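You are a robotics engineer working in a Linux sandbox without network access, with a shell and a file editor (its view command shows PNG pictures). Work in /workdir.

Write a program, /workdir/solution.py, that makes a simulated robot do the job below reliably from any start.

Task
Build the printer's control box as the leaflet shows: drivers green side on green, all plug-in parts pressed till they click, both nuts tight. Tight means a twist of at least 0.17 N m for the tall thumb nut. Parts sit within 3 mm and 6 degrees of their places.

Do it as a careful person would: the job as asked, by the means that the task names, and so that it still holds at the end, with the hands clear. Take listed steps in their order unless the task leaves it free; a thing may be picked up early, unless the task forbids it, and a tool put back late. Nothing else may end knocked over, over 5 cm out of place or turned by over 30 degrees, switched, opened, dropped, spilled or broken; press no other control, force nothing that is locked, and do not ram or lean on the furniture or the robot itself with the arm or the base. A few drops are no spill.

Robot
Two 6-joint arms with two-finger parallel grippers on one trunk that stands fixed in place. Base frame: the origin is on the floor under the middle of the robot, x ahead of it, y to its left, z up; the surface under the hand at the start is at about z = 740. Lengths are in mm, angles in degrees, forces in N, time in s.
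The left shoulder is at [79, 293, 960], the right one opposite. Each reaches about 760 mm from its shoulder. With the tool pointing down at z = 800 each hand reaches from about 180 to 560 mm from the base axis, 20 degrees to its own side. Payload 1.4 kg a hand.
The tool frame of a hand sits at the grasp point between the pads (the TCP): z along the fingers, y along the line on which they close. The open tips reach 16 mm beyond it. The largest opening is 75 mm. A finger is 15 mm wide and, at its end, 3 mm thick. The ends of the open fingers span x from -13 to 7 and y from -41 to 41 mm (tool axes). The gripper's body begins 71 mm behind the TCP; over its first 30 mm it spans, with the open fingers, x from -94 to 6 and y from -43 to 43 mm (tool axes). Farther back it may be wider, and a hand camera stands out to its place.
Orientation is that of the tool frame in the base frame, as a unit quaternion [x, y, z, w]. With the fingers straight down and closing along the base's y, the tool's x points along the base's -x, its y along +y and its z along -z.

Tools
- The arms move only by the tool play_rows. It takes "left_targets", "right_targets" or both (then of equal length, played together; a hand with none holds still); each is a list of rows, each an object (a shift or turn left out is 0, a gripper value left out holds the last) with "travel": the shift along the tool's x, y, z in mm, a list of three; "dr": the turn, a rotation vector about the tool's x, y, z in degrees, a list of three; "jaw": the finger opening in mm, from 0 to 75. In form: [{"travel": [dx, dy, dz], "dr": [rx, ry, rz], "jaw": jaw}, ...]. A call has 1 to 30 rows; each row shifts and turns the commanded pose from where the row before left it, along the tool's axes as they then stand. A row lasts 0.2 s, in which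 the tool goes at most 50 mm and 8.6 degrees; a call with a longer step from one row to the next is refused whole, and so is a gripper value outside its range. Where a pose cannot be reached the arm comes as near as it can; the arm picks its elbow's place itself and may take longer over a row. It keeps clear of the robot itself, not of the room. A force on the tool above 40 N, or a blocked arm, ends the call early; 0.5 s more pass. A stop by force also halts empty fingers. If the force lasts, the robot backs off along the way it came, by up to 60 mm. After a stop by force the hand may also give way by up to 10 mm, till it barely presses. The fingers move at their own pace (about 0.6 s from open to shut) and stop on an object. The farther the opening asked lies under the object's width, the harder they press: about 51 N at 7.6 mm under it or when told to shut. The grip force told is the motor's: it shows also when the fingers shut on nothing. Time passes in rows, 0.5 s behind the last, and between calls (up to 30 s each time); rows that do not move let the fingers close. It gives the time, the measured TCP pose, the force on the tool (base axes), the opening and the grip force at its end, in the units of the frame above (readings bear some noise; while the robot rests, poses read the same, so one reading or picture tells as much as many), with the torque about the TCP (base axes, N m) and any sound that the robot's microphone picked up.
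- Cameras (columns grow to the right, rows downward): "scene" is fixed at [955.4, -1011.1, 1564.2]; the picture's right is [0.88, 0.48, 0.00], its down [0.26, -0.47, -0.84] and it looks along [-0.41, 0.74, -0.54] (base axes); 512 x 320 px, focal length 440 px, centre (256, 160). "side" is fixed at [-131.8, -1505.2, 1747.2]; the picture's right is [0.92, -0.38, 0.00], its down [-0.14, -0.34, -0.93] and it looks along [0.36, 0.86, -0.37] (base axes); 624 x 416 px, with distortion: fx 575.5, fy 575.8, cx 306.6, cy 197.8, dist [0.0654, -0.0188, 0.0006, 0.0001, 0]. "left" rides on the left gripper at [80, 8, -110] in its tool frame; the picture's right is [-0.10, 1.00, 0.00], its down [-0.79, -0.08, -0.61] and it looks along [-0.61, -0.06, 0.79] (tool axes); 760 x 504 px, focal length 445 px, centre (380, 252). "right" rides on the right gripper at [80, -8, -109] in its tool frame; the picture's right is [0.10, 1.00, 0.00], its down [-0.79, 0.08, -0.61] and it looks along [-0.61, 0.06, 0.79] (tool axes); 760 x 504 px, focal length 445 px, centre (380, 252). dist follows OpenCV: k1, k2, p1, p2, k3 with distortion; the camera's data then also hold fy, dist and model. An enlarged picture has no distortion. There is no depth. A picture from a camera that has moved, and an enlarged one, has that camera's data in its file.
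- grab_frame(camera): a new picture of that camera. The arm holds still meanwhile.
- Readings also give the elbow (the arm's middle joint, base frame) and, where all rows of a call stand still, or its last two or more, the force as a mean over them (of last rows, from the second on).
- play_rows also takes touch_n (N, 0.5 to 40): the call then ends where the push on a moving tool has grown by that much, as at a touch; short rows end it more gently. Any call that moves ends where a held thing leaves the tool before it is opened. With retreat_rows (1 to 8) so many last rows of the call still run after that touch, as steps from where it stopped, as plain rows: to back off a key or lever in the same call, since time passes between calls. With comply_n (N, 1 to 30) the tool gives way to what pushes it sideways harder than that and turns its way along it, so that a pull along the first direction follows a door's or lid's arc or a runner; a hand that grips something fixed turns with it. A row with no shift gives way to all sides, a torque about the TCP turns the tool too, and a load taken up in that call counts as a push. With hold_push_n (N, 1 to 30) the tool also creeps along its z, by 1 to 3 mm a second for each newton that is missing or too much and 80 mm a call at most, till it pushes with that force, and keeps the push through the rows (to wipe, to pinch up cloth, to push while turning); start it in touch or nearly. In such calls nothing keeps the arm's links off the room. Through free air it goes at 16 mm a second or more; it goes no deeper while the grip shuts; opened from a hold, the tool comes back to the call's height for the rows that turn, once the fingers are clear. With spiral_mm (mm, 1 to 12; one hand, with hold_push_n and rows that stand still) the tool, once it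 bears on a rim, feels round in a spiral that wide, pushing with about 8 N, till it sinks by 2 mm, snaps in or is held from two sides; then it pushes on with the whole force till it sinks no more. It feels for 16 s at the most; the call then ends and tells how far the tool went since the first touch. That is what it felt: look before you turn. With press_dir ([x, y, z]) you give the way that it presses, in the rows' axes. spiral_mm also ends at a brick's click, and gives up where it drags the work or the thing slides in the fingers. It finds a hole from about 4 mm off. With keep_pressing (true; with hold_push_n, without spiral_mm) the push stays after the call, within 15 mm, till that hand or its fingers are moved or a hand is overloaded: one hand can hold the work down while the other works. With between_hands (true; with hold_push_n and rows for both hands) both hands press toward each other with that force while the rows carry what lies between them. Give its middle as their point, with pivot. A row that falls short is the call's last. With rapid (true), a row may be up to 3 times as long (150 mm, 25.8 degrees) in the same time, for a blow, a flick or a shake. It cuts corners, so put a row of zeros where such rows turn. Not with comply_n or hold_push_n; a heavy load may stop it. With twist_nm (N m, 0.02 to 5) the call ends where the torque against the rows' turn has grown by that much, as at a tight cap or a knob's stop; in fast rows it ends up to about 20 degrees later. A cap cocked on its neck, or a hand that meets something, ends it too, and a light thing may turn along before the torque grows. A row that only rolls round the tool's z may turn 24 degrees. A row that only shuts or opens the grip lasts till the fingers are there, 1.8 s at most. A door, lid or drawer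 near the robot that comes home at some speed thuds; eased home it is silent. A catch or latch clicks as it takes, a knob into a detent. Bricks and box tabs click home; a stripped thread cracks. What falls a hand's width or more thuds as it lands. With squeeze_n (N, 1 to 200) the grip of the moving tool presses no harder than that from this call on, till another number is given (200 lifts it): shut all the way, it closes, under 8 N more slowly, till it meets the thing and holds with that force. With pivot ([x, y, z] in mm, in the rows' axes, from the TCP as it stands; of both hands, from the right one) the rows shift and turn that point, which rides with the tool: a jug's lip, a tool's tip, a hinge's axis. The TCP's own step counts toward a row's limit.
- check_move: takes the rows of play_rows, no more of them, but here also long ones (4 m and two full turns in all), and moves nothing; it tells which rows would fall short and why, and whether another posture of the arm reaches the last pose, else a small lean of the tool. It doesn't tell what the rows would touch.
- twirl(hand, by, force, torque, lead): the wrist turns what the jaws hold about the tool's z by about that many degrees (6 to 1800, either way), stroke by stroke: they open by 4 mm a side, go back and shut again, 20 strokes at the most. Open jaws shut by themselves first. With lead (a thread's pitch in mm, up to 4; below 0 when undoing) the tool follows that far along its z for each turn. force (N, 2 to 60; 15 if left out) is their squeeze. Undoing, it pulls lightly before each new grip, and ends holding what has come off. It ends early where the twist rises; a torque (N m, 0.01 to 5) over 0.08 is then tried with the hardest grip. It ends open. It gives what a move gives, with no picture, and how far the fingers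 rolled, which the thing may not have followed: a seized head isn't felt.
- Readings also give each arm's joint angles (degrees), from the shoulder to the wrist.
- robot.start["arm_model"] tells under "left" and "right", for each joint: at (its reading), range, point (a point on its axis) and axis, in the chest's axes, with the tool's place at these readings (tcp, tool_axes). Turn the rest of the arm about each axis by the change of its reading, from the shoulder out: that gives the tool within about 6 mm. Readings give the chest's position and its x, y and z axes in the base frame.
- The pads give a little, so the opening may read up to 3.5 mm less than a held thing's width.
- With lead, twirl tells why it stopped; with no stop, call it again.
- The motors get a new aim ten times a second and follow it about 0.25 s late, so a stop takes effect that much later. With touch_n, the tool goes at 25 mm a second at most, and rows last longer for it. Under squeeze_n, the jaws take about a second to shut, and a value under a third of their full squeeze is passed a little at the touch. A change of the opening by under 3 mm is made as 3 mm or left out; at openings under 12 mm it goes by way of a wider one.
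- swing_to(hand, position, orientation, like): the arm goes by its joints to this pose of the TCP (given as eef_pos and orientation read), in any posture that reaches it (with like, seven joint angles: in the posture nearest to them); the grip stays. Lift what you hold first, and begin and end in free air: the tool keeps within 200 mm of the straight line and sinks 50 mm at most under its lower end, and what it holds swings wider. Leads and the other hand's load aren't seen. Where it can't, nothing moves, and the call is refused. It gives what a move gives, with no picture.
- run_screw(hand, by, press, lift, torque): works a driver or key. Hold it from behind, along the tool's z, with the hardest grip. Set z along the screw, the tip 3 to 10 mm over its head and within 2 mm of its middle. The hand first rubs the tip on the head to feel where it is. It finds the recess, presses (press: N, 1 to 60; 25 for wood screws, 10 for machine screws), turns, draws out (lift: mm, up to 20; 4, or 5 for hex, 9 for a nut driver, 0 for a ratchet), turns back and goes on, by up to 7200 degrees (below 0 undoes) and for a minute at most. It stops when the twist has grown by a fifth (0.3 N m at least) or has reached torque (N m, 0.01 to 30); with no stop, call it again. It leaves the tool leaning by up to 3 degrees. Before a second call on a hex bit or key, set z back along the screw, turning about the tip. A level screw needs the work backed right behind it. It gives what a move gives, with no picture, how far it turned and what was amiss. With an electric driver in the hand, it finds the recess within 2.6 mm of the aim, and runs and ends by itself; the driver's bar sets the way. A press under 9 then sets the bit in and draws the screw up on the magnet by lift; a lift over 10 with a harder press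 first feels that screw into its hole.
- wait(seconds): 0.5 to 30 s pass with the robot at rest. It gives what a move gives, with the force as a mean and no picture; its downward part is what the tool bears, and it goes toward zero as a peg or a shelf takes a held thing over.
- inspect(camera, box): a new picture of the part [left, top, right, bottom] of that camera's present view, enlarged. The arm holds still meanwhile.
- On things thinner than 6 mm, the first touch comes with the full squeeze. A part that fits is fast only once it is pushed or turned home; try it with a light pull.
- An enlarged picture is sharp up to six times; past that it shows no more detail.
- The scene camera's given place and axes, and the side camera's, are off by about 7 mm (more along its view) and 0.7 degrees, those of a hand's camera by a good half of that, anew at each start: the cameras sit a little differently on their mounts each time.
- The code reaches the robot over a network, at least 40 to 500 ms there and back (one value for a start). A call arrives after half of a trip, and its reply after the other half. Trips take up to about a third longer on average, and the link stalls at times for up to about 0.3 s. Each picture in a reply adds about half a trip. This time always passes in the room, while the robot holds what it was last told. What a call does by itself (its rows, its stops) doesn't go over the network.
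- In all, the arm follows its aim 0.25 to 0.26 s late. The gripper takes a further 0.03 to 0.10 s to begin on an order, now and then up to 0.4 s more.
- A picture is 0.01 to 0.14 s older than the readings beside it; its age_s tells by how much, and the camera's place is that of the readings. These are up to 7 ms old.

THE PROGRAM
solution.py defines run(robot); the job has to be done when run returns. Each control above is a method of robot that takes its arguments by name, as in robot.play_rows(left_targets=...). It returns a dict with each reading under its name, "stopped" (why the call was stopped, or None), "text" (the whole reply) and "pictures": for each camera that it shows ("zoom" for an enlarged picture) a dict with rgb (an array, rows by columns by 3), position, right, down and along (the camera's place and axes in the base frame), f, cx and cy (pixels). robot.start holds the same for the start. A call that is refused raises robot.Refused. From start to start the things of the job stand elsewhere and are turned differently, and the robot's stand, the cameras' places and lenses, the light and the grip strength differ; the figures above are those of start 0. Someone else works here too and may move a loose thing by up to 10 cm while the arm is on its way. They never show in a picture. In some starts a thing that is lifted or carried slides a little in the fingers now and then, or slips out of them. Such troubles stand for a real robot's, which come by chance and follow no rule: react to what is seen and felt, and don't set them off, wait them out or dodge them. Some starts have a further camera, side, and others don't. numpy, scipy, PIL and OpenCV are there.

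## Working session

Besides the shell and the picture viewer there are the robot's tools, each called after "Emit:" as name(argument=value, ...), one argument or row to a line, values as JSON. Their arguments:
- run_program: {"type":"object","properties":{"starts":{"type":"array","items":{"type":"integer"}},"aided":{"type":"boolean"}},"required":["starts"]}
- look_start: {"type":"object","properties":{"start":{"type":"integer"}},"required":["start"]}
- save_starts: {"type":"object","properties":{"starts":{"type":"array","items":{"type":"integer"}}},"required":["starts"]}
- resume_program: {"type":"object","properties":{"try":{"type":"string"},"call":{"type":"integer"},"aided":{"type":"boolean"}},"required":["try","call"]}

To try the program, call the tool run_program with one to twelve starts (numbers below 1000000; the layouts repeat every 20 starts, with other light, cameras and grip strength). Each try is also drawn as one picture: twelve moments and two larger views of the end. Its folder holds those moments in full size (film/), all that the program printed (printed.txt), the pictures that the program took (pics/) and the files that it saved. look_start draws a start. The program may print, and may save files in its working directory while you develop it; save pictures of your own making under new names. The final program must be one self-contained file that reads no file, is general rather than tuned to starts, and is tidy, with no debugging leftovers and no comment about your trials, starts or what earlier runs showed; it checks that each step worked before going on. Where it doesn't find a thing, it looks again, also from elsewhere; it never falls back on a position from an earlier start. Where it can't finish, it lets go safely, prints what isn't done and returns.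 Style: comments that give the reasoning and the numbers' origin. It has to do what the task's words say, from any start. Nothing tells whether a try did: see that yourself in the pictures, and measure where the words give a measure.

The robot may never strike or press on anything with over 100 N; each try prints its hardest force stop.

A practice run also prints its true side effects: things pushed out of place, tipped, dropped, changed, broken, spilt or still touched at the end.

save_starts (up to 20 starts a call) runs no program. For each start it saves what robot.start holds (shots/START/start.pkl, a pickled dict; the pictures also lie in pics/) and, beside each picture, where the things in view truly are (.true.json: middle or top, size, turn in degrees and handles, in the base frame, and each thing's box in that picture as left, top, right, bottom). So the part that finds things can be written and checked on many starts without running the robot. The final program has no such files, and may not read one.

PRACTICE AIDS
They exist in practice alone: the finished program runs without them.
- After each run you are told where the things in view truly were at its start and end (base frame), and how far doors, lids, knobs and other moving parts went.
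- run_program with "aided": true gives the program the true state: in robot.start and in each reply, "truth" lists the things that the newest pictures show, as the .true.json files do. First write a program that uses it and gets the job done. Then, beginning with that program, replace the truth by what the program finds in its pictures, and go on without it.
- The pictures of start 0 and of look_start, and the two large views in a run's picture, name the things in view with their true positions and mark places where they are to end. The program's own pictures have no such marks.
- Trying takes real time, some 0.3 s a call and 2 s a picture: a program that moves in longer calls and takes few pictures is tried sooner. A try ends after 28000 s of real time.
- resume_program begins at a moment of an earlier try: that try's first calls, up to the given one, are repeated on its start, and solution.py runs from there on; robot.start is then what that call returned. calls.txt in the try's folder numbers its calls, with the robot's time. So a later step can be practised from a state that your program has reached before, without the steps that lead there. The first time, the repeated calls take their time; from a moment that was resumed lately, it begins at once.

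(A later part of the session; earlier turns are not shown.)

View /workdir/v/a.png

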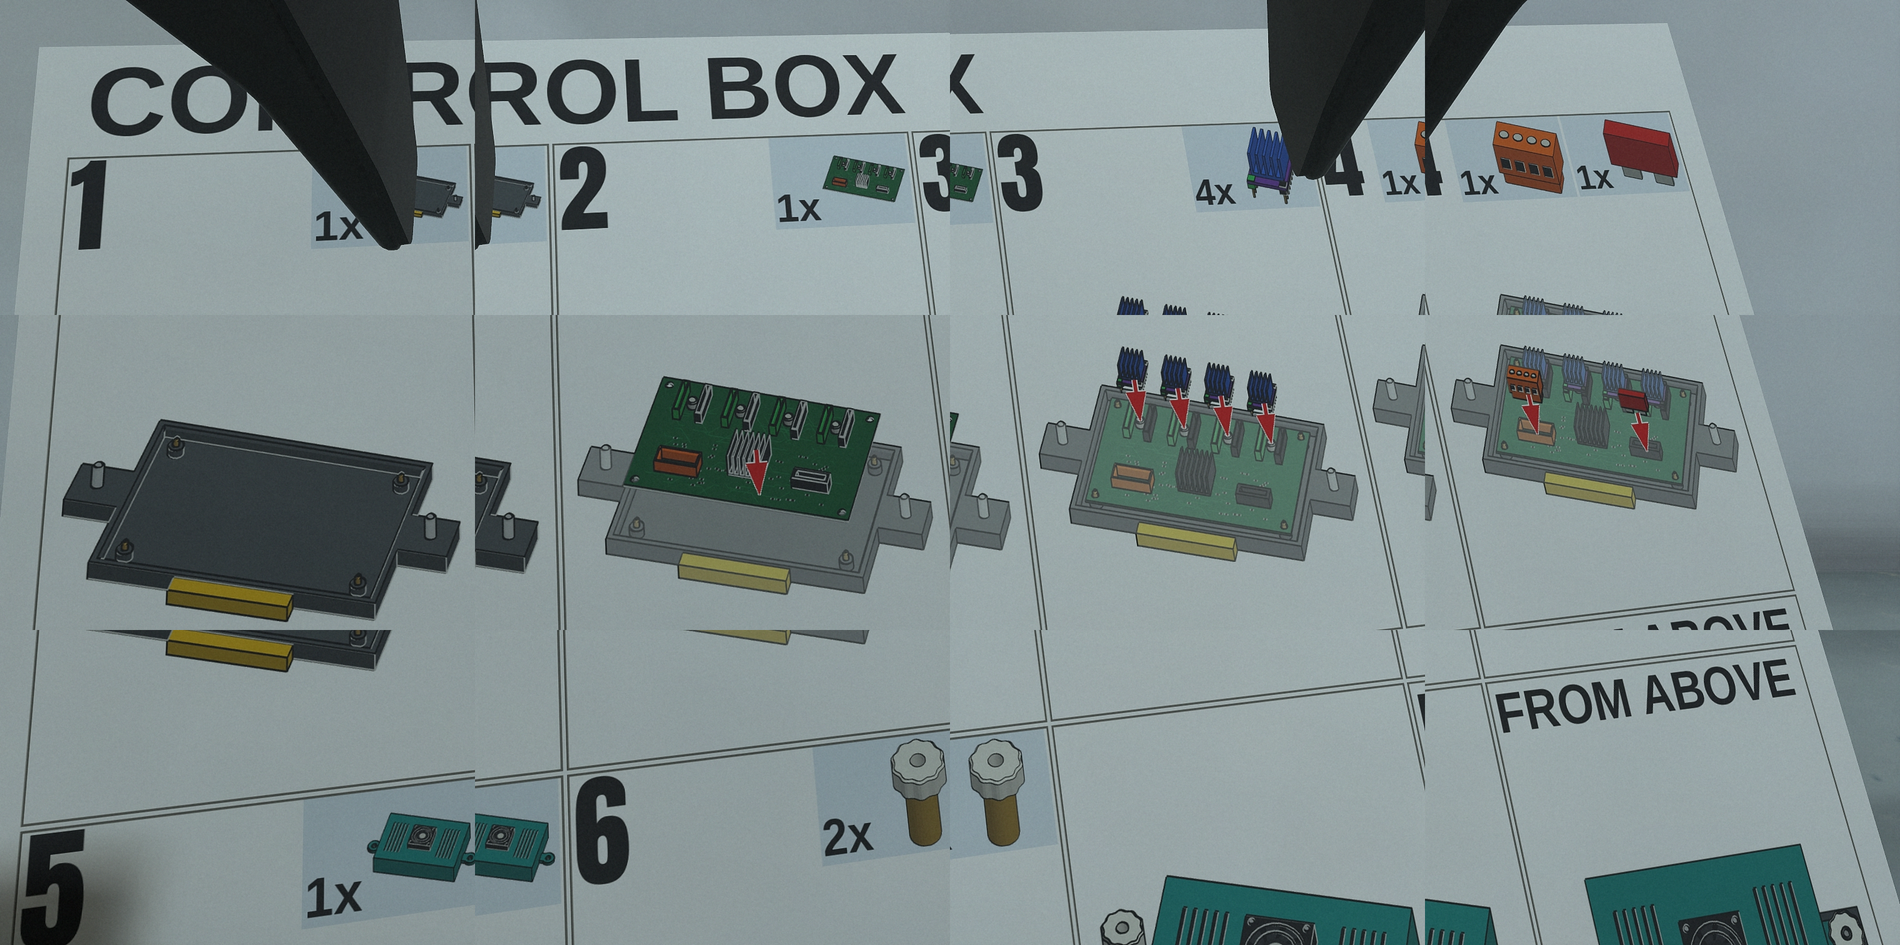

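```bash
cd /workdir; cat > mont.py <<'E'
import sys
from PIL import Image, ImageDraw
def mont(fs,out='v/a.png',cols=2,w=760,rot=False):
    h=int(w*504/760)
    rows=(len(fs)+cols-1)//cols
    W=Image.new('RGB',(w*cols,h*rows))
    for i,f in enumerate(fs):
        im=Image.open(f).convert('RGB')
        if rot: im=im.rotate(180)
        s=min(w/im.width,h/im.height)
        im=im.resize((int(im.width*s),int(im.height*s)),Image.LANCZOS)
        ImageDraw.Draw(im).text((3,3),f.split('/')[-1],fill=(255,255,0))
        W.paste(im,((i%cols)*w,(i//cols)*h))
    W.save(out)
if __name__=='__main__':
    a=sys.argv[1:]
    mont(a[2:],cols=int(a[0]),w=int(a[1]))
E
cd runs/003_start0/pics; mkdir -p v; cd /workdir; python3 mont.py 2 760 runs/003_start0/pics/{023,025,027,029}_right.png runs/003_start0/pics/{032,034}_left.png
```

```text
(no output)
```

View /workdir/v/a.png

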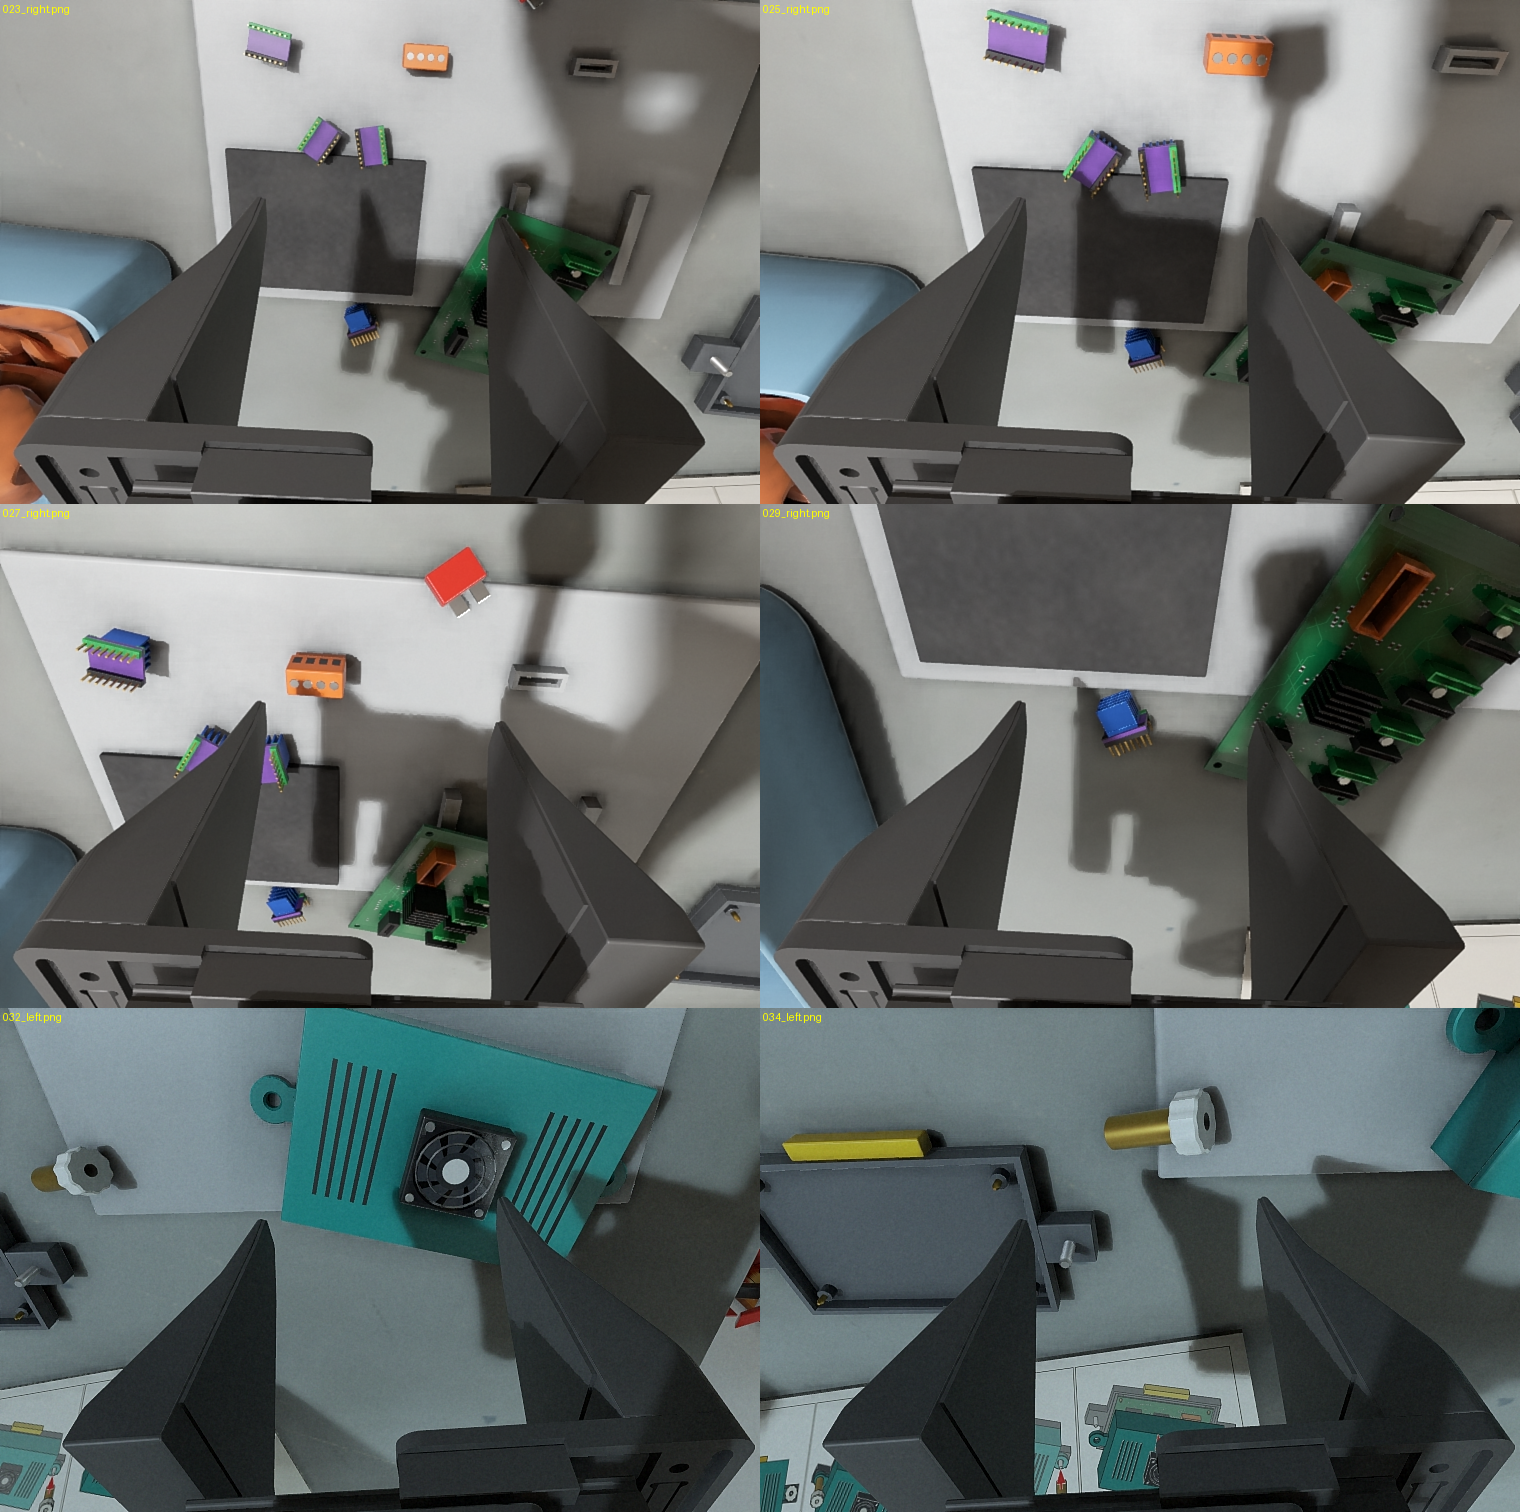

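```bash
cd /workdir; cat > kin_test.py <<'E'
import pickle, numpy as np
from scipy.spatial.transform import Rotation as Rot
np.set_printoptions(precision=2,suppress=True,linewidth=160)
for s in (0,1,7,12):
  st=pickle.load(open(f'shots/{s}/start.pkl','rb'))
  for h in('left','right'):
    m=st['arm_model'][h]
    P=np.array(m['point']);A=np.array(m['axis']);q=np.array(m['at'])
    tcp=np.array(m['tcp']);T=np.array(m['tool_axes'])
    # move to the zero pose
    tgt=np.array([0,0,0,90,0,90,0.])
    for j in (6,5,4,3,1,0):
        R=Rot.from_rotvec(A[j]/np.linalg.norm(A[j])*(tgt[j]-q[j]),degrees=True).as_matrix()
        for k in range(j+1,7):
            P[k]=R@(P[k]-P[j])+P[j];A[k]=R@A[k]
        tcp=R@(tcp-P[j])+P[j];T=(R@T.T).T
    print(s,h,np.array(st[h+'_eef_pos'])-np.array(m['tcp'])-st['chest position'])
    if s<2: print(np.c_[P,A][[0,1,3,4,5,6]]);print(tcp,T.ravel())
E
python3 kin_test.py
```

```text
0 left [ 0.4 -0.1 -0.2]
[[ 60.   300.   -40.9    0.     0.    -1.  ]
 [ 79.97 299.95   0.    -0.     1.     0.  ]
 [ 79.96 299.93 264.02  -0.     1.    -0.  ]
 [324.95 299.92 324.05  -0.     1.     0.  ]
 [399.04 299.96 363.57  -0.    -0.     1.  ]
 [434.25 299.97 324.12  -1.     0.    -0.  ]]
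[565.32 300.   280.12] [ 0.  0. -1.  0.  1.  0.  1. -0.  0.]
0 right [ 0.5  0.  -0.1]
[[  60.   -300.    -40.9     0.      0.      1.  ]
 [  79.94 -299.98   -0.     -0.      1.      0.  ]
 [  79.99 -300.    264.     -0.      1.     -0.  ]
 [ 324.95 -299.99  324.05   -0.      1.     -0.  ]
 [ 398.94 -299.94  363.57    0.      0.     -1.  ]
 [ 434.25 -299.96  324.1     1.      0.      0.  ]]
[ 565.32 -299.94  280.1 ] [ 0.  0. -1. -0.  1.  0.  1.  0.  0.]
1 left [ 0.  -0.1  0.2]
[[ 60.   300.   -40.9    0.     0.    -1.  ]
 [ 79.95 300.     0.    -0.     1.     0.  ]
 [ 80.05 299.99 263.97  -0.     1.    -0.  ]
 [324.98 299.92 324.07  -0.     1.     0.  ]
 [399.04 300.02 363.58  -0.    -0.     1.  ]
 [434.28 299.99 324.03  -1.    -0.     0.  ]]
[565.35 300.03 280.06] [-0. -0. -1. -0.  1. -0.  1.  0. -0.]
1 right [0.  0.  0.1]
[[  60.   -300.    -40.9     0.      0.      1.  ]
 [  80.   -299.93    0.      0.      1.      0.  ]
 [  79.99 -300.    263.97    0.      1.      0.  ]
 [ 325.03 -299.93  323.99    0.      1.      0.  ]
 [ 399.1  -299.95  363.45   -0.      0.     -1.  ]
 [ 434.34 -299.95  323.94    1.     -0.     -0.  ]]
[ 565.38 -299.96  279.87] [-0. -0. -1.  0.  1. -0.  1. -0. -0.]
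7 left [0.1 0.  0. ]
7 right [-0.2  0.   0.1]
12 left [-0.1  0.6 -0.1]
12 right [0.2 0.2 0. ]
```

```bash
cd /workdir; python3 mont.py 5 380 shots/{0,1,2,3,4,5,6,7,8,9,10,11,12,13,14,15,16,17,18,19}/pics/000_right.png
```

```text
(no output)
```

View /workdir/v/a.png

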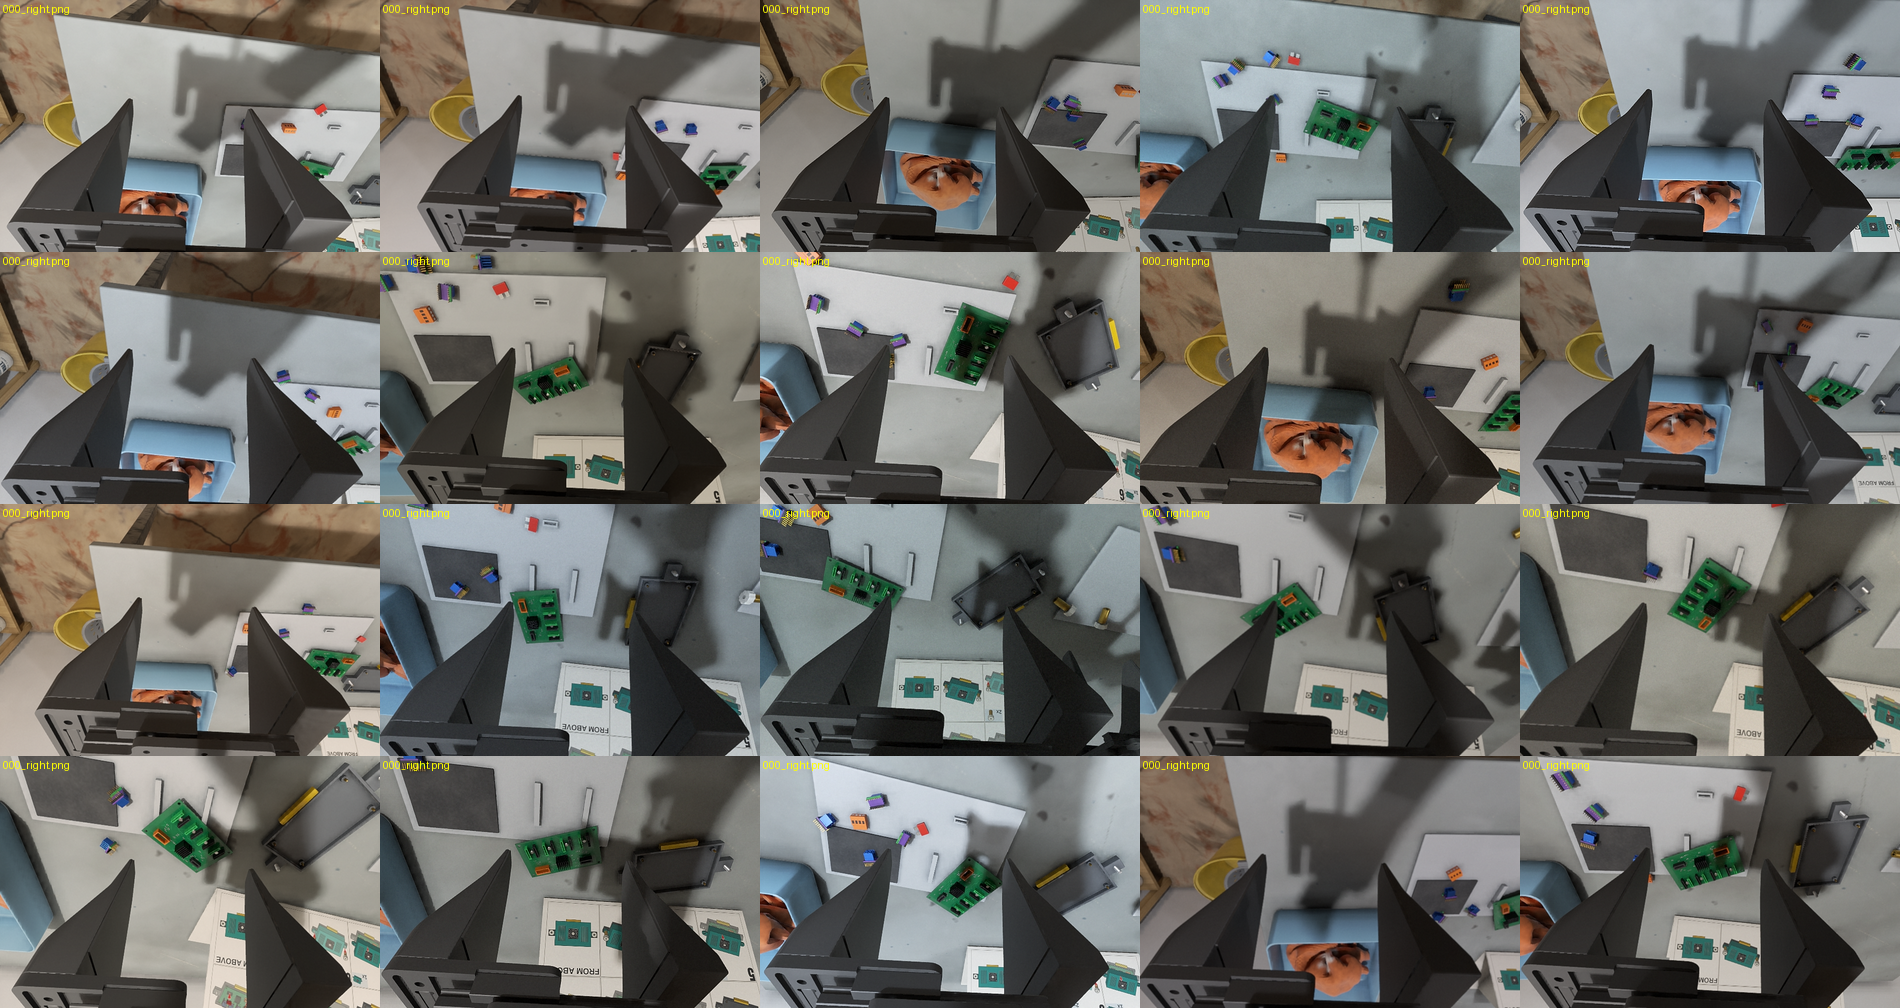

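```bash
cd /workdir; mkdir -p ex; cat > ex/base.py <<'E'
import numpy as np, pickle, time
import cv2
from scipy.spatial.transform import Rotation as Rot
np.set_printoptions(precision=2,suppress=True,linewidth=160)
def rot(axis,deg):
    a=np.array({'x':[1,0,0],'y':[0,1,0],'z':[0,0,1]}[axis] if isinstance(axis,str) else axis,float)
    return cv2.Rodrigues(a/np.linalg.norm(a)*np.radians(deg))[0]
def rvec(R): return Rot.from_matrix(R).as_rotvec(degrees=True)
def rmat(v): return cv2.Rodrigues(np.radians(np.array(v,float)))[0]
def pose(R=np.eye(3),p=(0,0,0)):
    T=np.eye(4);T[:3,:3]=R;T[:3,3]=p;return T
inv=np.linalg.inv
DOWN=np.diag([-1.,1,-1])
SIDE={'left':1,'right':-1}
LO=np.array([-148,-88,2,-88,2,-118.]);HI=np.array([173,118,175,88,178,118.])
def fk(h,q):
    s=SIDE[h]
    R=rot('z',-s*q[0]);p=np.array([60,300*s,960.])+R@[20,0,0]
    R=R@rot('y',q[1]);p=p+R@[0,0,264]
    R=R@rot('y',q[2]-90);p=p+R@[245,0,60]
    R=R@rot('y',q[3]);p=p+R@[74,0,0]
    R=R@rot('z',s*(q[4]-90))@rot('x',-s*q[5])@rot('y',90)
    return pose(R,p+R@[44,0,166.3])
def ik(h,T):
    s=SIDE[h];R=T[:3,:3]
    W=T[:3,3]-R@[44,0,166.3]-[60,300*s,960]
    az=np.degrees(np.arctan2(W[1],W[0]));R0=rot('z',az)
    z=R0.T@R[:,2]
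    yaw=np.degrees(np.arcsin(np.clip(z[1],-1,1)));pit=np.degrees(np.arctan2(-z[2],z[0]))
    if pit<-90: pit+=360
    r=np.hypot(W[0],W[1])-20-74*np.cos(np.radians(pit));hh=W[2]+74*np.sin(np.radians(pit))
    d=np.hypot(r,hh);L2=np.hypot(245,60)
    if d>264+L2 or d<30: return None
    a=np.degrees(np.arccos((264**2+d*d-L2**2)/(2*264*d)));b=np.degrees(np.arccos((264**2+L2**2-d*d)/(2*264*L2)))
    q1=90-np.degrees(np.arctan2(hh,r))-a;q2=180-b+np.degrees(np.arctan2(60,245))
    q3=pit-q1-(q2-90)
    M=(R0@rot('y',pit)@rot('z',yaw)).T@R@rot('y',-90)
    return np.array([-s*az,q1,q2,q3,90+s*yaw,-s*np.degrees(np.arctan2(M[2,1],M[1,1]))])
def margin(h,T):
    q=ik(h,T)
    return -99 if q is None else min((q-LO).min(),(HI-q).min())
def down(p,yaw=0,pitch=0): return pose(rot('z',yaw)@rot('y',-pitch)@DOWN,p)
class Bot:
    def __init__(s,robot):
        s.robot=robot;s.r=dict(robot.start);s.log=[]
    def T(s,h): return pose(Rot.from_quat(s.r[h+'_orientation']).as_matrix(),s.r[h+'_eef_pos'])
    def q(s,h): return np.delete(s.r[h+'_joint angles'],2)
    def call(s,name,**k):
        r=getattr(s.robot,name)(**k);s.r.update(r);s.last=r;return r
    def rows(s,T0,T,jaw=None,v=40,w=8,still=0):
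        rv=rvec(T0[:3,:3].T@T[:3,:3]);d=T[:3,3]-T0[:3,3]
        n=int(max(1,np.ceil(np.linalg.norm(d)/v),np.ceil(np.linalg.norm(rv)/w)))
        rows=[{'travel':list((T0[:3,:3]@rmat(rv*i/n)).T@d/n),'dr':list(rv/n)} for i in range(n)]+[{} for _ in range(still)]
        if jaw is not None: rows[0]['jaw']=jaw
        return rows
    def go(s,h,T,jaw=None,v=40,w=8,still=0,quiet=False,**k):
        rows=s.rows(s.T(h),T,jaw,v,w,still)
        for i in range(0,len(rows),30):
            r=s.call('play_rows',**{h+'_targets':rows[i:i+30]},**k)
        E=s.T(h)
        if not quiet: print(h,'err',E[:3,3]-T[:3,3],rvec(E[:3,:3]@T[:3,:3].T),r['stopped'],r['time_s'],'F',r[h+'_contact_force'],'w',r[h+'_grip_width'],'m %.0f'%margin(h,T),s.extra(r))
        return r
    def extra(s,r):
        return [l for l in r['text'].split('\n') if not l.startswith(('time_s','left_','right_','chest','left joints','right joints'))] or ''
    def jaw(s,h,w,n=4,**k):
        r=s.call('play_rows',**{h+'_targets':[{'jaw':w}]+[{}]*(n-1)},**k)
        print(h,'jaw',w,r[h+'_grip_width'],r[h+'_grasp_force'],r[h+'_contact_force'],r['stopped'],s.extra(r))
    def shot(s,cam,box=None,tag=''):
        r=s.robot.grab_frame(camera=cam) if box is None else s.robot.inspect(camera=cam,box=[float(b) for b in box])
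        p=dict(r['pictures'][cam if box is None else 'zoom']);p.update(cam=cam,tag=tag,truth=r.get('truth'),read={k:v for k,v in s.r.items() if k not in('pictures','text','truth','arm_model')})
        s.log.append(p);return p
    def project(s,p,X):
        d=np.array(X)-p['position'];return np.array([d@p['right'],d@p['down']])/(d@p['along'])*p['f']+[p['cx'],p['cy']]
    def zoom(s,cam,uv,k,tag=''):
        w,h=760/k,504/k
        x=np.clip(uv[0]-w/2,0,760-w);y=np.clip(uv[1]-h/2,0,504-h)
        return s.shot(cam,[x,y,x+w,y+h],tag)
    def save(s): pickle.dump(s.log,open('log.pkl','wb'))
    def truth(s,name): return [t for t in s.r['truth'] if t['name']==name]
E
cat > ex/t1.py <<'E'
def run(robot):
    B=Bot(robot);h='right'
    for hh in ('left','right'):
        print(fk(hh,B.q(hh))-B.T(hh)); print(ik(hh,B.T(hh)),B.q(hh))
    B.go(h,down([400,-150,860]))
    print(ik(h,B.T(h)),B.q(h))
    for k in range(3):
        B.call('play_rows',right_targets=[{}]);print('still',B.r['right_eef_pos'],B.r['right_orientation'])
    for d in ([1,0,0],[-1,0,0],[0,.5,0],[0,-.5,0],[0,0,1],[0,0,-1],[0,3,0],[0,-3,0]):
        for k in range(6):
            T0=B.T(h);B.call('play_rows',right_targets=[{'travel':d}]);T1=B.T(h)
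            print(d,(inv(T0)@T1)[:3,3],rvec((inv(T0)@T1)[:3,:3]),B.r['right_contact_force'],B.r['time_s'])
    for d in ([1,0,0],[-1,0,0],[0,1,0],[0,-1,0],[0,0,1],[0,0,-1]):
        for k in range(3):
            T0=B.T(h);B.call('play_rows',right_targets=[{'dr':d}]);T1=B.T(h)
            print('rot',d,(inv(T0)@T1)[:3,3],rvec((inv(T0)@T1)[:3,:3]))
E
cat ex/base.py ex/t1.py > solution.py
```

```text
(no output)
```

Emit:
run_program(
  starts=[0],
)

```text
start 0: the program ran to its end; ended at 59 s after 70 calls; force stops 0; side effects: none; picture: runs/004_start0/film.png
truly, at the start (base frame, mm): controller case middle [560.0, 50.0, 754.0], turned -90.0 degrees; controller card middle [543.0, -188.0, 760.0], turned -13.0 degrees; fan hood middle [494.0, 377.0, 768.0], turned -105.0 degrees; motor driver middle [449.0, -290.0, 757.0], turned -75.0 degrees; motor driver middle [406.0, -347.0, 757.0], turned -7.0 degrees; motor driver middle [450.0, -318.0, 757.0], turned 61.0 degrees; motor driver middle [572.0, -282.0, 748.0], turned -150.0 degrees; flat fuse middle [362.0, -220.0, 749.0], turned -52.0 degrees; terminal block middle [401.0, -269.0, 757.0], turned -86.0 degrees; tall thumb nut middle [506.0, 180.0, 754.0], turned -73.0 degrees; tall thumb nut middle [353.0, 366.0, 756.0], turned 106.0 degrees; fan hood board middle [439.0, 330.0, 743.0], turned -90.0 degrees; circuit parts board middle [459.0, -235.0, 747.0], turned -86.0 degrees
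truly, at the end (base frame, mm): controller case middle [560.0, 50.0, 754.0], turned -90.0 degrees; controller card middle [543.0, -188.0, 760.0], turned -13.0 degrees; fan hood middle [494.0, 377.0, 768.0], turned -105.0 degrees; motor driver middle [449.0, -290.0, 757.0], turned -75.0 degrees; motor driver middle [406.0, -347.0, 757.0], turned -7.0 degrees; motor driver middle [450.0, -318.0, 757.0], turned 61.0 degrees; motor driver middle [572.0, -282.0, 748.0], turned -150.0 degrees; flat fuse middle [362.0, -220.0, 749.0], turned -52.0 degrees; terminal block middle [401.0, -269.0, 757.0], turned -86.0 degrees; tall thumb nut middle [506.0, 180.0, 754.0], turned -73.0 degrees; tall thumb nut middle [353.0, 366.0, 756.0], turned 106.0 degrees; circuit parts board middle [459.0, -235.0, 747.0], turned -86.0 degrees; fan hood board middle [439.0, 330.0, 743.0], turned -90.0 degrees; control box leaflet middle [780.0, 43.0, 873.0], turned -78.0 degrees
0.   -0.11] [2.1, 0.9, -0.9] 26.0
[0, 0, 1] [-0.  -0.8  0.5] [-0.   -0.    0.23] [0.0, 0.9, 0.0] 26.8
[0, 0, 1] [-1.3   0.3   0.99] [-0.11 -0.23 -0.12] [-0.1, 0.2, 0.9] 27.6
[0, 0, 1] [0.4 0.6 0.3] [-0.  0.  0.] [-0.2, 0.1, -0.3] 28.4
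[0, 0, 1] [-0.2 -0.1  0.6] [-0.  0.  0.] [-0.9, 0.3, 0.1] 29.2
[0, 0, -1] [ 0.  -0.2 -0.3] [0.   0.11 0.  ] [-0.2, -0.6, 0.2] 29.9
[0, 0, -1] [ 0.2  0.4 -0.1] [ 0.  0. -0.] [-0.7, -0.8, -0.8] 30.8
[0, 0, -1] [0. 0. 0.] [ 0.  0. -0.] [-0.3, -0.7, -1.0] 31.6
[0, 0, -1] [ 0.11 -0.1  -1.3 ] [ 0.    0.   -0.11] [-0.5, -0.9, -0.5] 32.4
[0, 0, -1] [-0.3 -0.2 -0.5] [-0.   -0.    0.11] [-0.7, 0.6, -0.3] 33.2
[0, 0, -1] [-0.1 -0.1 -1.2] [ 0.  0. -0.] [0.0, 1.3, -0.7] 34.0
[0, 3, 0] [-0.09  2.4  -0.99] [ 0.   -0.11 -0.23] [-0.2, 0.7, -0.3] 34.8
[0, 3, 0] [-0.31  3.   -0.29] [-0.11 -0.23 -0.12] [-0.9, -0.7, -0.2] 35.6
[0, 3, 0] [1.29 2.7  0.21] [-0.    0.11  0.  ] [-1.1, 0.0, -0.9] 36.4
[0, 3, 0] [-1.11  3.4  -0.78] [ 0.   -0.11 -0.  ] [-1.8, -1.1, 0.4] 37.2
[0, 3, 0] [-0.51  2.5  -0.68] [-0. -0. -0.] [-1.1, -0.9, 0.1] 38.0
[0, 3, 0] [-0.01  3.    0.32] [-0.    0.11  0.  ] [-2.0, -0.6, 0.4] 38.8
[0, -3, 0] [ 0.31 -2.    0.49] [0.11 0.11 0.11] [1.4, 0.4, -0.3] 39.6
[0, -3, 0] [ 2.51 -3.6   0.69] [0.11 0.34 0.34] [1.4, 1.0, -1.0] 40.5
[0, -3, 0] [-0.22 -2.6   1.19] [ 0.11 -0.    0.  ] [1.3, 1.0, 0.2] 41.2
[0, -3, 0] [-1.01 -3.2  -0.11] [-0.11  0.   -0.  ] [1.0, -0.1, 0.1] 42.0
[0, -3, 0] [ 0.1 -2.2 -0.6] [-0. -0.  0.] [1.0, 0.6, 0.1] 42.9
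[0, -3, 0] [-0.41 -3.7  -0.11] [-0. -0.  0.] [1.2, 1.1, 0.3] 43.9
rot [1, 0, 0] [-0.  -0.3 -0. ] [ 0.69 -0.23 -0.11]
rot [1, 0, 0] [-0.8  -0.91 -1.59] [ 1.26 -0.23 -0.34]
rot [1, 0, 0] [ 0.1  -0.58  0.52] [ 0.69 -0.12 -0.11]
rot [-1, 0, 0] [-0.5  -0.4   0.12] [-0.46  0.    0.12]
rot [-1, 0, 0] [1.3  0.77 1.87] [-0.69  0.35  0.22]
rot [-1, 0, 0] [ 0.4  -1.2  -0.17] [-0.92 -0.23  0.23]
rot [0, 1, 0] [-1.2  0.6 -0.5] [-0.23  0.8  -0.  ]
rot [0, 1, 0] [-0.1 -0.  -0.3] [0.23 0.69 0.  ]
rot [0, 1, 0] [ 0.2  -0.9  -0.09] [-0.23  1.15  0.11]
rot [0, -1, 0] [0.38 1.3  0.71] [ 0.   -0.34 -0.11]
rot [0, -1, 0] [ 0.01  0.5  -0.2 ] [-0.23 -0.8  -0.12]
rot [0, -1, 0] [ 0.79 -0.    0.32] [-0.11 -1.03 -0.23]
rot [0, 0, 1] [-0.4 -0.3 -0.2] [-0.   -0.34  0.69]
rot [0, 0, 1] [-0.89  0.61 -0.9 ] [ 0.11 -0.12  1.15]
rot [0, 0, 1] [-0.1 -0.1  0.1] [-0.11  0.    0.57]
rot [0, 0, -1] [0.31 0.19 0.  ] [ 0.    0.11 -0.23]
rot [0, 0, -1] [-0.11 -0.4  -0.1 ] [-0.   -0.11 -0.8 ]
rot [0, 0, -1] [-0.23 -1.2   0.2 ] [-0.    0.   -0.92]
```

```bash
cd /workdir; cat $(ls -d runs/* | tail -1)/printed.txt
```

```text
[[-0.    0.    0.    0.06]
 [ 0.   -0.   -0.    0.02]
 [-0.   -0.   -0.    0.52]
 [ 0.    0.    0.    0.  ]]
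[20.39 19.57 86.74 73.97 89.77 20.04] [20.4 19.5 86.7 74.  89.8 20. ]
[[-0.   -0.    0.    0.06]
 [-0.   -0.   -0.   -0.08]
 [-0.   -0.    0.    0.01]
 [ 0.    0.    0.    0.  ]]
[-34.23   4.55  99.45  75.77  90.54 -33.89] [-34.2   4.5  99.5  75.7  90.6 -33.9]
right err [-1.8  1.7  0.2] [0.34 0.   0.34] None 2.6 F [-1.2, -0.2, -0.4] w 75.0 m 29 
[21.55 34.73 86.68 58.47 89.68 21.21] [21.6 34.7 86.7 58.5 89.7 21.3]
still [398.6, -147.8, 859.7] [-0.003, 1.0, 0.003, 0.0]
still [398.6, -147.8, 859.7] [-0.003, 1.0, 0.003, 0.0]
still [398.6, -147.8, 859.7] [-0.003, 1.0, 0.003, 0.0]
[1, 0, 0] [0.5 0.2 0. ] [-0. -0.  0.] [0.7, 1.0, -0.2] 5.8
[1, 0, 0] [0.1 0.  0.1] [-0. -0.  0.] [0.9, 0.2, -0.4] 6.6
[1, 0, 0] [ 1.6 -0.7  0.8] [0.11 0.34 0.  ] [0.2, -0.2, -0.9] 7.4
[1, 0, 0] [ 1.   -0.19 -0.29] [ 0.  0. -0.] [1.2, 0.4, 0.1] 8.2
[1, 0, 0] [ 0.9  -0.1   0.21] [0.11 0.   0.11] [1.0, 0.0, 0.0] 9.0
[1, 0, 0] [ 1.21 -0.99 -0.29] [ 0. -0.  0.] [1.6, 0.1, 0.1] 9.8
[-1, 0, 0] [0.1 0.  0.1] [ 0. -0.  0.] [0.5, 0.5, 0.1] 10.6
[-1, 0, 0] [-1.5   0.8  -1.21] [-0.11 -0.11 -0.  ] [-1.9, -0.2, 0.1] 11.4
[-1, 0, 0] [-2.6   0.69 -0.51] [-0.11 -0.34 -0.  ] [-0.3, -0.1, 0.8] 12.2
[-1, 0, 0] [-0.5 -0.2  0.4] [ 0.   -0.    0.11] [-1.4, -0.6, 0.1] 13.0
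[-1, 0, 0] [ 0.  0. -0.] [-0. -0.  0.] [-0.6, -1.4, -0.1] 13.8
[-1, 0, 0] [-1.7 -0.  -0.2] [ 0.   -0.    0.11] [-1.8, -0.7, -0.1] 14.6
[0, 0.5, 0] [0.  0.1 0. ] [0. 0. 0.] [-2.1, -0.8, -0.5] 15.4
[0, 0.5, 0] [-0.4  0.6  0.4] [-0.    0.   -0.11] [-1.9, -0.4, 0.2] 16.2
[0, 0.5, 0] [-0.4   0.8   0.51] [-0.    0.   -0.11] [-1.3, -0.6, -0.6] 17.0
[0, 0.5, 0] [ 0.5  0.5 -0.4] [-0. -0. -0.] [-0.2, 0.1, -0.3] 17.9
[0, 0.5, 0] [-0.21  1.1  -0.69] [-0. -0. -0.] [-0.2, -0.5, -0.3] 18.7
[0, 0.5, 0] [-0.5  0.2  0.4] [-0. -0. -0.] [-1.2, -1.2, -0.5] 19.5
[0, -0.5, 0] [ 0.2 -0.1 -0.2] [-0. -0. -0.] [-0.4, -0.8, -0.1] 20.3
[0, -0.5, 0] [-0.6 -0.6  0.3] [ 0.   -0.    0.11] [-0.3, 0.2, 0.1] 21.1
[0, -0.5, 0] [ 1.1  -1.2   0.39] [0.11 0.23 0.  ] [0.2, -0.2, -0.1] 21.9
[0, -0.5, 0] [ 0.  -0.5  0.3] [-0.   -0.    0.11] [1.3, 0.0, -0.1] 22.7
[0, -0.5, 0] [-0.  -0.4  0.1] [-0.    0.11  0.  ] [0.4, 0.2, 0.2] 23.5
[0, -0.5, 0] [ 0.3 -0.1  0. ] [ 0. -0. -0.] [1.1, 0.4, 0.3] 24.3
[0, 0, 1] [ 1.2 -0.2  1. ] [0.11 0.11 0.12] [-0.4, -0.4, -0.8] 25.2
[0, 0, 1] [-0.  -0.   0.5] [ 0.    0.   -0.11] [2.1, 0.9, -0.9] 26.0
[0, 0, 1] [-0.  -0.8  0.5] [-0.   -0.    0.23] [0.0, 0.9, 0.0] 26.8
[0, 0, 1] [-1.3   0.3   0.99] [-0.11 -0.23 -0.12] [-0.1, 0.2, 0.9] 27.6
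[0, 0, 1] [0.4 0.6 0.3] [-0.  0.  0.] [-0.2, 0.1, -0.3] 28.4
[0, 0, 1] [-0.2 -0.1  0.6] [-0.  0.  0.] [-0.9, 0.3, 0.1] 29.2
[0, 0, -1] [ 0.  -0.2 -0.3] [0.   0.11 0.  ] [-0.2, -0.6, 0.2] 29.9
[0, 0, -1] [ 0.2  0.4 -0.1] [ 0.  0. -0.] [-0.7, -0.8, -0.8] 30.8
[0, 0, -1] [0. 0. 0.] [ 0.  0. -0.] [-0.3, -0.7, -1.0] 31.6
[0, 0, -1] [ 0.11 -0.1  -1.3 ] [ 0.    0.   -0.11] [-0.5, -0.9, -0.5] 32.4
[0, 0, -1] [-0.3 -0.2 -0.5] [-0.   -0.    0.11] [-0.7, 0.6, -0.3] 33.2
[0, 0, -1] [-0.1 -0.1 -1.2] [ 0.  0. -0.] [0.0, 1.3, -0.7] 34.0
[0, 3, 0] [-0.09  2.4  -0.99] [ 0.   -0.11 -0.23] [-0.2, 0.7, -0.3] 34.8
[0, 3, 0] [-0.31  3.   -0.29] [-0.11 -0.23 -0.12] [-0.9, -0.7, -0.2] 35.6
[0, 3, 0] [1.29 2.7  0.21] [-0.    0.11  0.  ] [-1.1, 0.0, -0.9] 36.4
[0, 3, 0] [-1.11  3.4  -0.78] [ 0.   -0.11 -0.  ] [-1.8, -1.1, 0.4] 37.2
[0, 3, 0] [-0.51  2.5  -0.68] [-0. -0. -0.] [-1.1, -0.9, 0.1] 38.0
[0, 3, 0] [-0.01  3.    0.32] [-0.    0.11  0.  ] [-2.0, -0.6, 0.4] 38.8
[0, -3, 0] [ 0.31 -2.    0.49] [0.11 0.11 0.11] [1.4, 0.4, -0.3] 39.6
[0, -3, 0] [ 2.51 -3.6   0.69] [0.11 0.34 0.34] [1.4, 1.0, -1.0] 40.5
[0, -3, 0] [-0.22 -2.6   1.19] [ 0.11 -0.    0.  ] [1.3, 1.0, 0.2] 41.2
[0, -3, 0] [-1.01 -3.2  -0.11] [-0.11  0.   -0.  ] [1.0, -0.1, 0.1] 42.0
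[0, -3, 0] [ 0.1 -2.2 -0.6] [-0. -0.  0.] [1.0, 0.6, 0.1] 42.9
[0, -3, 0] [-0.41 -3.7  -0.11] [-0. -0.  0.] [1.2, 1.1, 0.3] 43.9
rot [1, 0, 0] [-0.  -0.3 -0. ] [ 0.69 -0.23 -0.11]
rot [1, 0, 0] [-0.8  -0.91 -1.59] [ 1.26 -0.23 -0.34]
rot [1, 0, 0] [ 0.1  -0.58  0.52] [ 0.69 -0.12 -0.11]
rot [-1, 0, 0] [-0.5  -0.4   0.12] [-0.46  0.    0.12]
rot [-1, 0, 0] [1.3  0.77 1.87] [-0.69  0.35  0.22]
rot [-1, 0, 0] [ 0.4  -1.2  -0.17] [-0.92 -0.23  0.23]
rot [0, 1, 0] [-1.2  0.6 -0.5] [-0.23  0.8  -0.  ]
rot [0, 1, 0] [-0.1 -0.  -0.3] [0.23 0.69 0.  ]
rot [0, 1, 0] [ 0.2  -0.9  -0.09] [-0.23  1.15  0.11]
rot [0, -1, 0] [0.38 1.3  0.71] [ 0.   -0.34 -0.11]
rot [0, -1, 0] [ 0.01  0.5  -0.2 ] [-0.23 -0.8  -0.12]
rot [0, -1, 0] [ 0.79 -0.    0.32] [-0.11 -1.03 -0.23]
rot [0, 0, 1] [-0.4 -0.3 -0.2] [-0.   -0.34  0.69]
rot [0, 0, 1] [-0.89  0.61 -0.9 ] [ 0.11 -0.12  1.15]
rot [0, 0, 1] [-0.1 -0.1  0.1] [-0.11  0.    0.57]
rot [0, 0, -1] [0.31 0.19 0.  ] [ 0.    0.11 -0.23]
rot [0, 0, -1] [-0.11 -0.4  -0.1 ] [-0.   -0.11 -0.8 ]
rot [0, 0, -1] [-0.23 -1.2   0.2 ] [-0.    0.   -0.92]
```

```bash
cd /workdir; cat >> ex/base.py <<'E'
def cam_in_tool(B,h):
    p=B.robot.start['pictures'][h];s=B.robot.start
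    T=pose(Rot.from_quat(s[h+'_orientation']).as_matrix(),s[h+'_eef_pos'])
    return inv(T)@pose(np.c_[p['right'],p['down'],p['along']],p['position'])
def look_pose(B,h,X,dist,az,el,v=130):
    C=cam_in_tool(B,h)
    ray=C[:3,:3]@[0,(v-252)/445.3,1];ray/=np.linalg.norm(ray)
    a0=np.degrees(np.arctan2(-ray[0],ray[2]))
    R=down([0,0,0],az,el-a0)[:3,:3]
    return pose(R,np.array(X)-R@(C[:3,3]+dist*ray))
def blob(p,uv,rad=70):
    hsv=cv2.cvtColor(cv2.GaussianBlur(p['rgb'],(5,5),0),cv2.COLOR_RGB2HSV)
    m=((hsv[...,1]>110)&(hsv[...,2]>50)).astype(np.uint8);m=cv2.morphologyEx(m,cv2.MORPH_CLOSE,np.ones((7,7)))
    n,l,st,c=cv2.connectedComponentsWithStats(m)
    b=[(np.linalg.norm(c[i]-uv),i) for i in range(1,n) if st[i,4]>150]
    if b and min(b)[0]<rad:
        i=min(b)[1];return st[i,:2]+st[i,2:4]/2
    return uv
E
cat > ex/t2.py <<'E'
def run(robot):
    B=Bot(robot)
    tr=B.r['truth']
    def views(h,X,tag,vs,dist,k,small=True):
        for az,el in vs:
            T=look_pose(B,h,X,dist,az,el)
            while T[2,3]<X[2]+45: dist+=5;T=look_pose(B,h,X,dist,az,el)
            if margin(h,T)<2: print('skip',tag,az,el);continue
            B.go(h,T,quiet=True)
            p=B.shot(h,tag=tag);uv=B.project(p,X)
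            if small: B.zoom(h,blob(p,uv),k,tag)
            else:
                for du in(-105,105):
                    for dv in (-55,75): B.zoom(h,uv+[du,dv],k,tag)
    card=B.truth('controller card')[0]['centre']
    views('right',card,'card',[(0,10),(70,35),(-60,40)],185,2.8,False)
    for i,d in enumerate(B.truth('motor driver')[:2]):
        views('right',d['centre'],'drv%d'%i,[(0,5),(70,50),(0,55),(-70,50)],160,5)
    views('right',B.truth('flat fuse')[0]['centre'],'fuse',[(0,5),(70,50),(0,55)],160,5)
    views('right',B.truth('terminal block')[0]['centre'],'term',[(0,25),(70,50),(0,55),(-70,50)],160,5)
    B.go('right',down([300,-300,950]))
    views('left',B.truth('controller case')[0]['centre'],'case',[(-30,25),(-90,45),(10,45)],215,2.6,False)
    views('left',B.truth('tall thumb nut')[0]['centre'],'nut',[(0,5),(70,50),(0,55),(-70,50)],170,3.5)
    views('left',np.add(B.truth('fan hood')[0]['centre'],[0,0,15]),'hood',[(0,10),(60,45),(-50,45)],215,2.4,False)
    B.save()
E
cat ex/base.py ex/t2.py > solution.py
```

```text
(no output)
```

Emit:
run_program(
  starts=[19,3],
  aided=true,
)

```text
start 19: the program ran to its end; ended at 112 s after 100 calls; force stops 0; side effects: none; picture: runs/005_start19/film.png
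truly, at the start (base frame, mm): controller case middle [449.0, 147.0, 754.0], turned 9.0 degrees; controller card middle [472.0, -64.0, 764.0], turned -66.0 degrees; fan hood middle [311.0, 480.0, 768.0], turned -101.0 degrees; motor driver middle [469.0, -176.0, 758.0], turned 173.0 degrees; motor driver middle [338.0, -251.0, 757.0], turned -70.0 degrees; motor driver middle [380.0, -224.0, 757.0], turned -54.0 degrees; motor driver middle [425.0, -244.0, 758.0], turned 159.0 degrees; flat fuse middle [347.0, -18.0, 749.0], turned -13.0 degrees; terminal block middle [510.0, -170.0, 750.0], turned 90.0 degrees; tall thumb nut middle [467.0, 380.0, 756.0], turned -53.0 degrees; tall thumb nut middle [437.0, 295.0, 755.0], turned -91.0 degrees; circuit parts board middle [410.0, -130.0, 747.0], turned -90.0 degrees; fan hood board middle [391.0, 435.0, 743.0], turned -91.0 degrees
truly, at the end (base frame, mm): controller case middle [449.0, 147.0, 754.0], turned 9.0 degrees; controller card middle [472.0, -64.0, 764.0], turned -66.0 degrees; fan hood middle [311.0, 480.0, 768.0], turned -101.0 degrees; motor driver middle [469.0, -176.0, 758.0], turned 173.0 degrees; motor driver middle [338.0, -251.0, 757.0], turned -70.0 degrees; motor driver middle [380.0, -224.0, 757.0], turned -54.0 degrees; motor driver middle [425.0, -244.0, 758.0], turned 159.0 degrees; flat fuse middle [347.0, -18.0, 749.0], turned -13.0 degrees; terminal block middle [510.0, -170.0, 750.0], turned 90.0 degrees; tall thumb nut middle [467.0, 380.0, 756.0], turned -53.0 degrees; tall thumb nut middle [437.0, 295.0, 755.0], turned -91.0 degrees; fan hood board middle [391.0, 435.0, 743.0], turned -91.0 degrees; circuit parts board middle [410.0, -130.0, 747.0], turned -90.0 degrees; orange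 t-shirt middle [611.0, -422.0, 776.0], its own corners (two of the hem, then the upper outer ends) [[616.0, -501.0, 745.0], [607.0, -429.0, 745.0], [709.0, -372.0, 745.0], [534.0, -477.0, 745.0]], the middle of its top edge [634.0, -338.0, 749.0], 21% lying open; laundry bin middle [620.0, -425.0, 782.0], turned 0.0 degrees
skip card 0 10
skip drv0 0 5
right err [ 0.3 -0.1 -1.8] [ 0.   -0.46 -0.34] None 69.0 F [0.5, 0.1, 0.0] w 75.0 m 19 ['head pan, tilt: [15.3, 60.5]']
skip nut 0 5

start 3: the program ran to its end; ended at 111 s after 97 calls; force stops 0; side effects: none; picture: runs/005_start3/film.png
truly, at the start (base frame, mm): controller case middle [504.0, 47.0, 754.0], turned -177.0 degrees; controller card middle [466.0, -130.0, 764.0], turned -107.0 degrees; fan hood middle [411.0, 410.0, 768.0], turned 61.0 degrees; motor driver middle [421.0, -258.0, 757.0], turned -55.0 degrees; motor driver middle [366.0, -318.0, 754.0], turned -41.0 degrees; motor driver middle [392.0, -345.0, 757.0], turned 118.0 degrees; motor driver middle [349.0, -259.0, 748.0], turned -123.0 degrees; flat fuse middle [346.0, -223.0, 743.0], turned 80.0 degrees; terminal block middle [569.0, -249.0, 745.0], turned 94.0 degrees; tall thumb nut middle [344.0, 191.0, 753.0], turned 162.0 degrees; tall thumb nut middle [431.0, 224.0, 756.0], turned 116.0 degrees; circuit parts board middle [460.0, -230.0, 747.0], turned -90.0 degrees; fan hood board middle [441.0, 321.0, 743.0], turned -90.0 degrees
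truly, at the end (base frame, mm): controller case middle [504.0, 47.0, 754.0], turned -177.0 degrees; controller card middle [466.0, -130.0, 764.0], turned -107.0 degrees; fan hood middle [411.0, 410.0, 768.0], turned 61.0 degrees; motor driver middle [432.0, -314.0, 757.0], turned -55.0 degrees; motor driver middle [366.0, -318.0, 754.0], turned -41.0 degrees; motor driver middle [392.0, -345.0, 757.0], turned 118.0 degrees; motor driver middle [349.0, -259.0, 748.0], turned -123.0 degrees; flat fuse middle [346.0, -223.0, 743.0], turned 80.0 degrees; terminal block middle [569.0, -249.0, 745.0], turned 94.0 degrees; tall thumb nut middle [344.0, 191.0, 753.0], turned 162.0 degrees; tall thumb nut middle [431.0, 224.0, 756.0], turned 116.0 degrees; fan hood board middle [441.0, 321.0, 743.0], turned -90.0 degrees; circuit parts board middle [460.0, -230.0, 747.0], turned -90.0 degrees
skip card 0 10
skip term 0 25
right err [1.1 1.  1.1] [-0.46  0.   -0.11] None 67.9 F [1.5, 0.3, 1.3] w 74.9 m 19 
skip case -30 25
```

```bash
cd /workdir; ls runs; ls runs/*start19 runs/*start3 | head -30
```

```text
002_start0
003_start0
004_start0
005_start19
005_start3
runs/005_start19:
calls.txt
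film
film.png
log.pkl
pics
printed.txt
solution.py

runs/005_start3:
calls.txt
film
film.png
log.pkl
pics
printed.txt
solution.py
```

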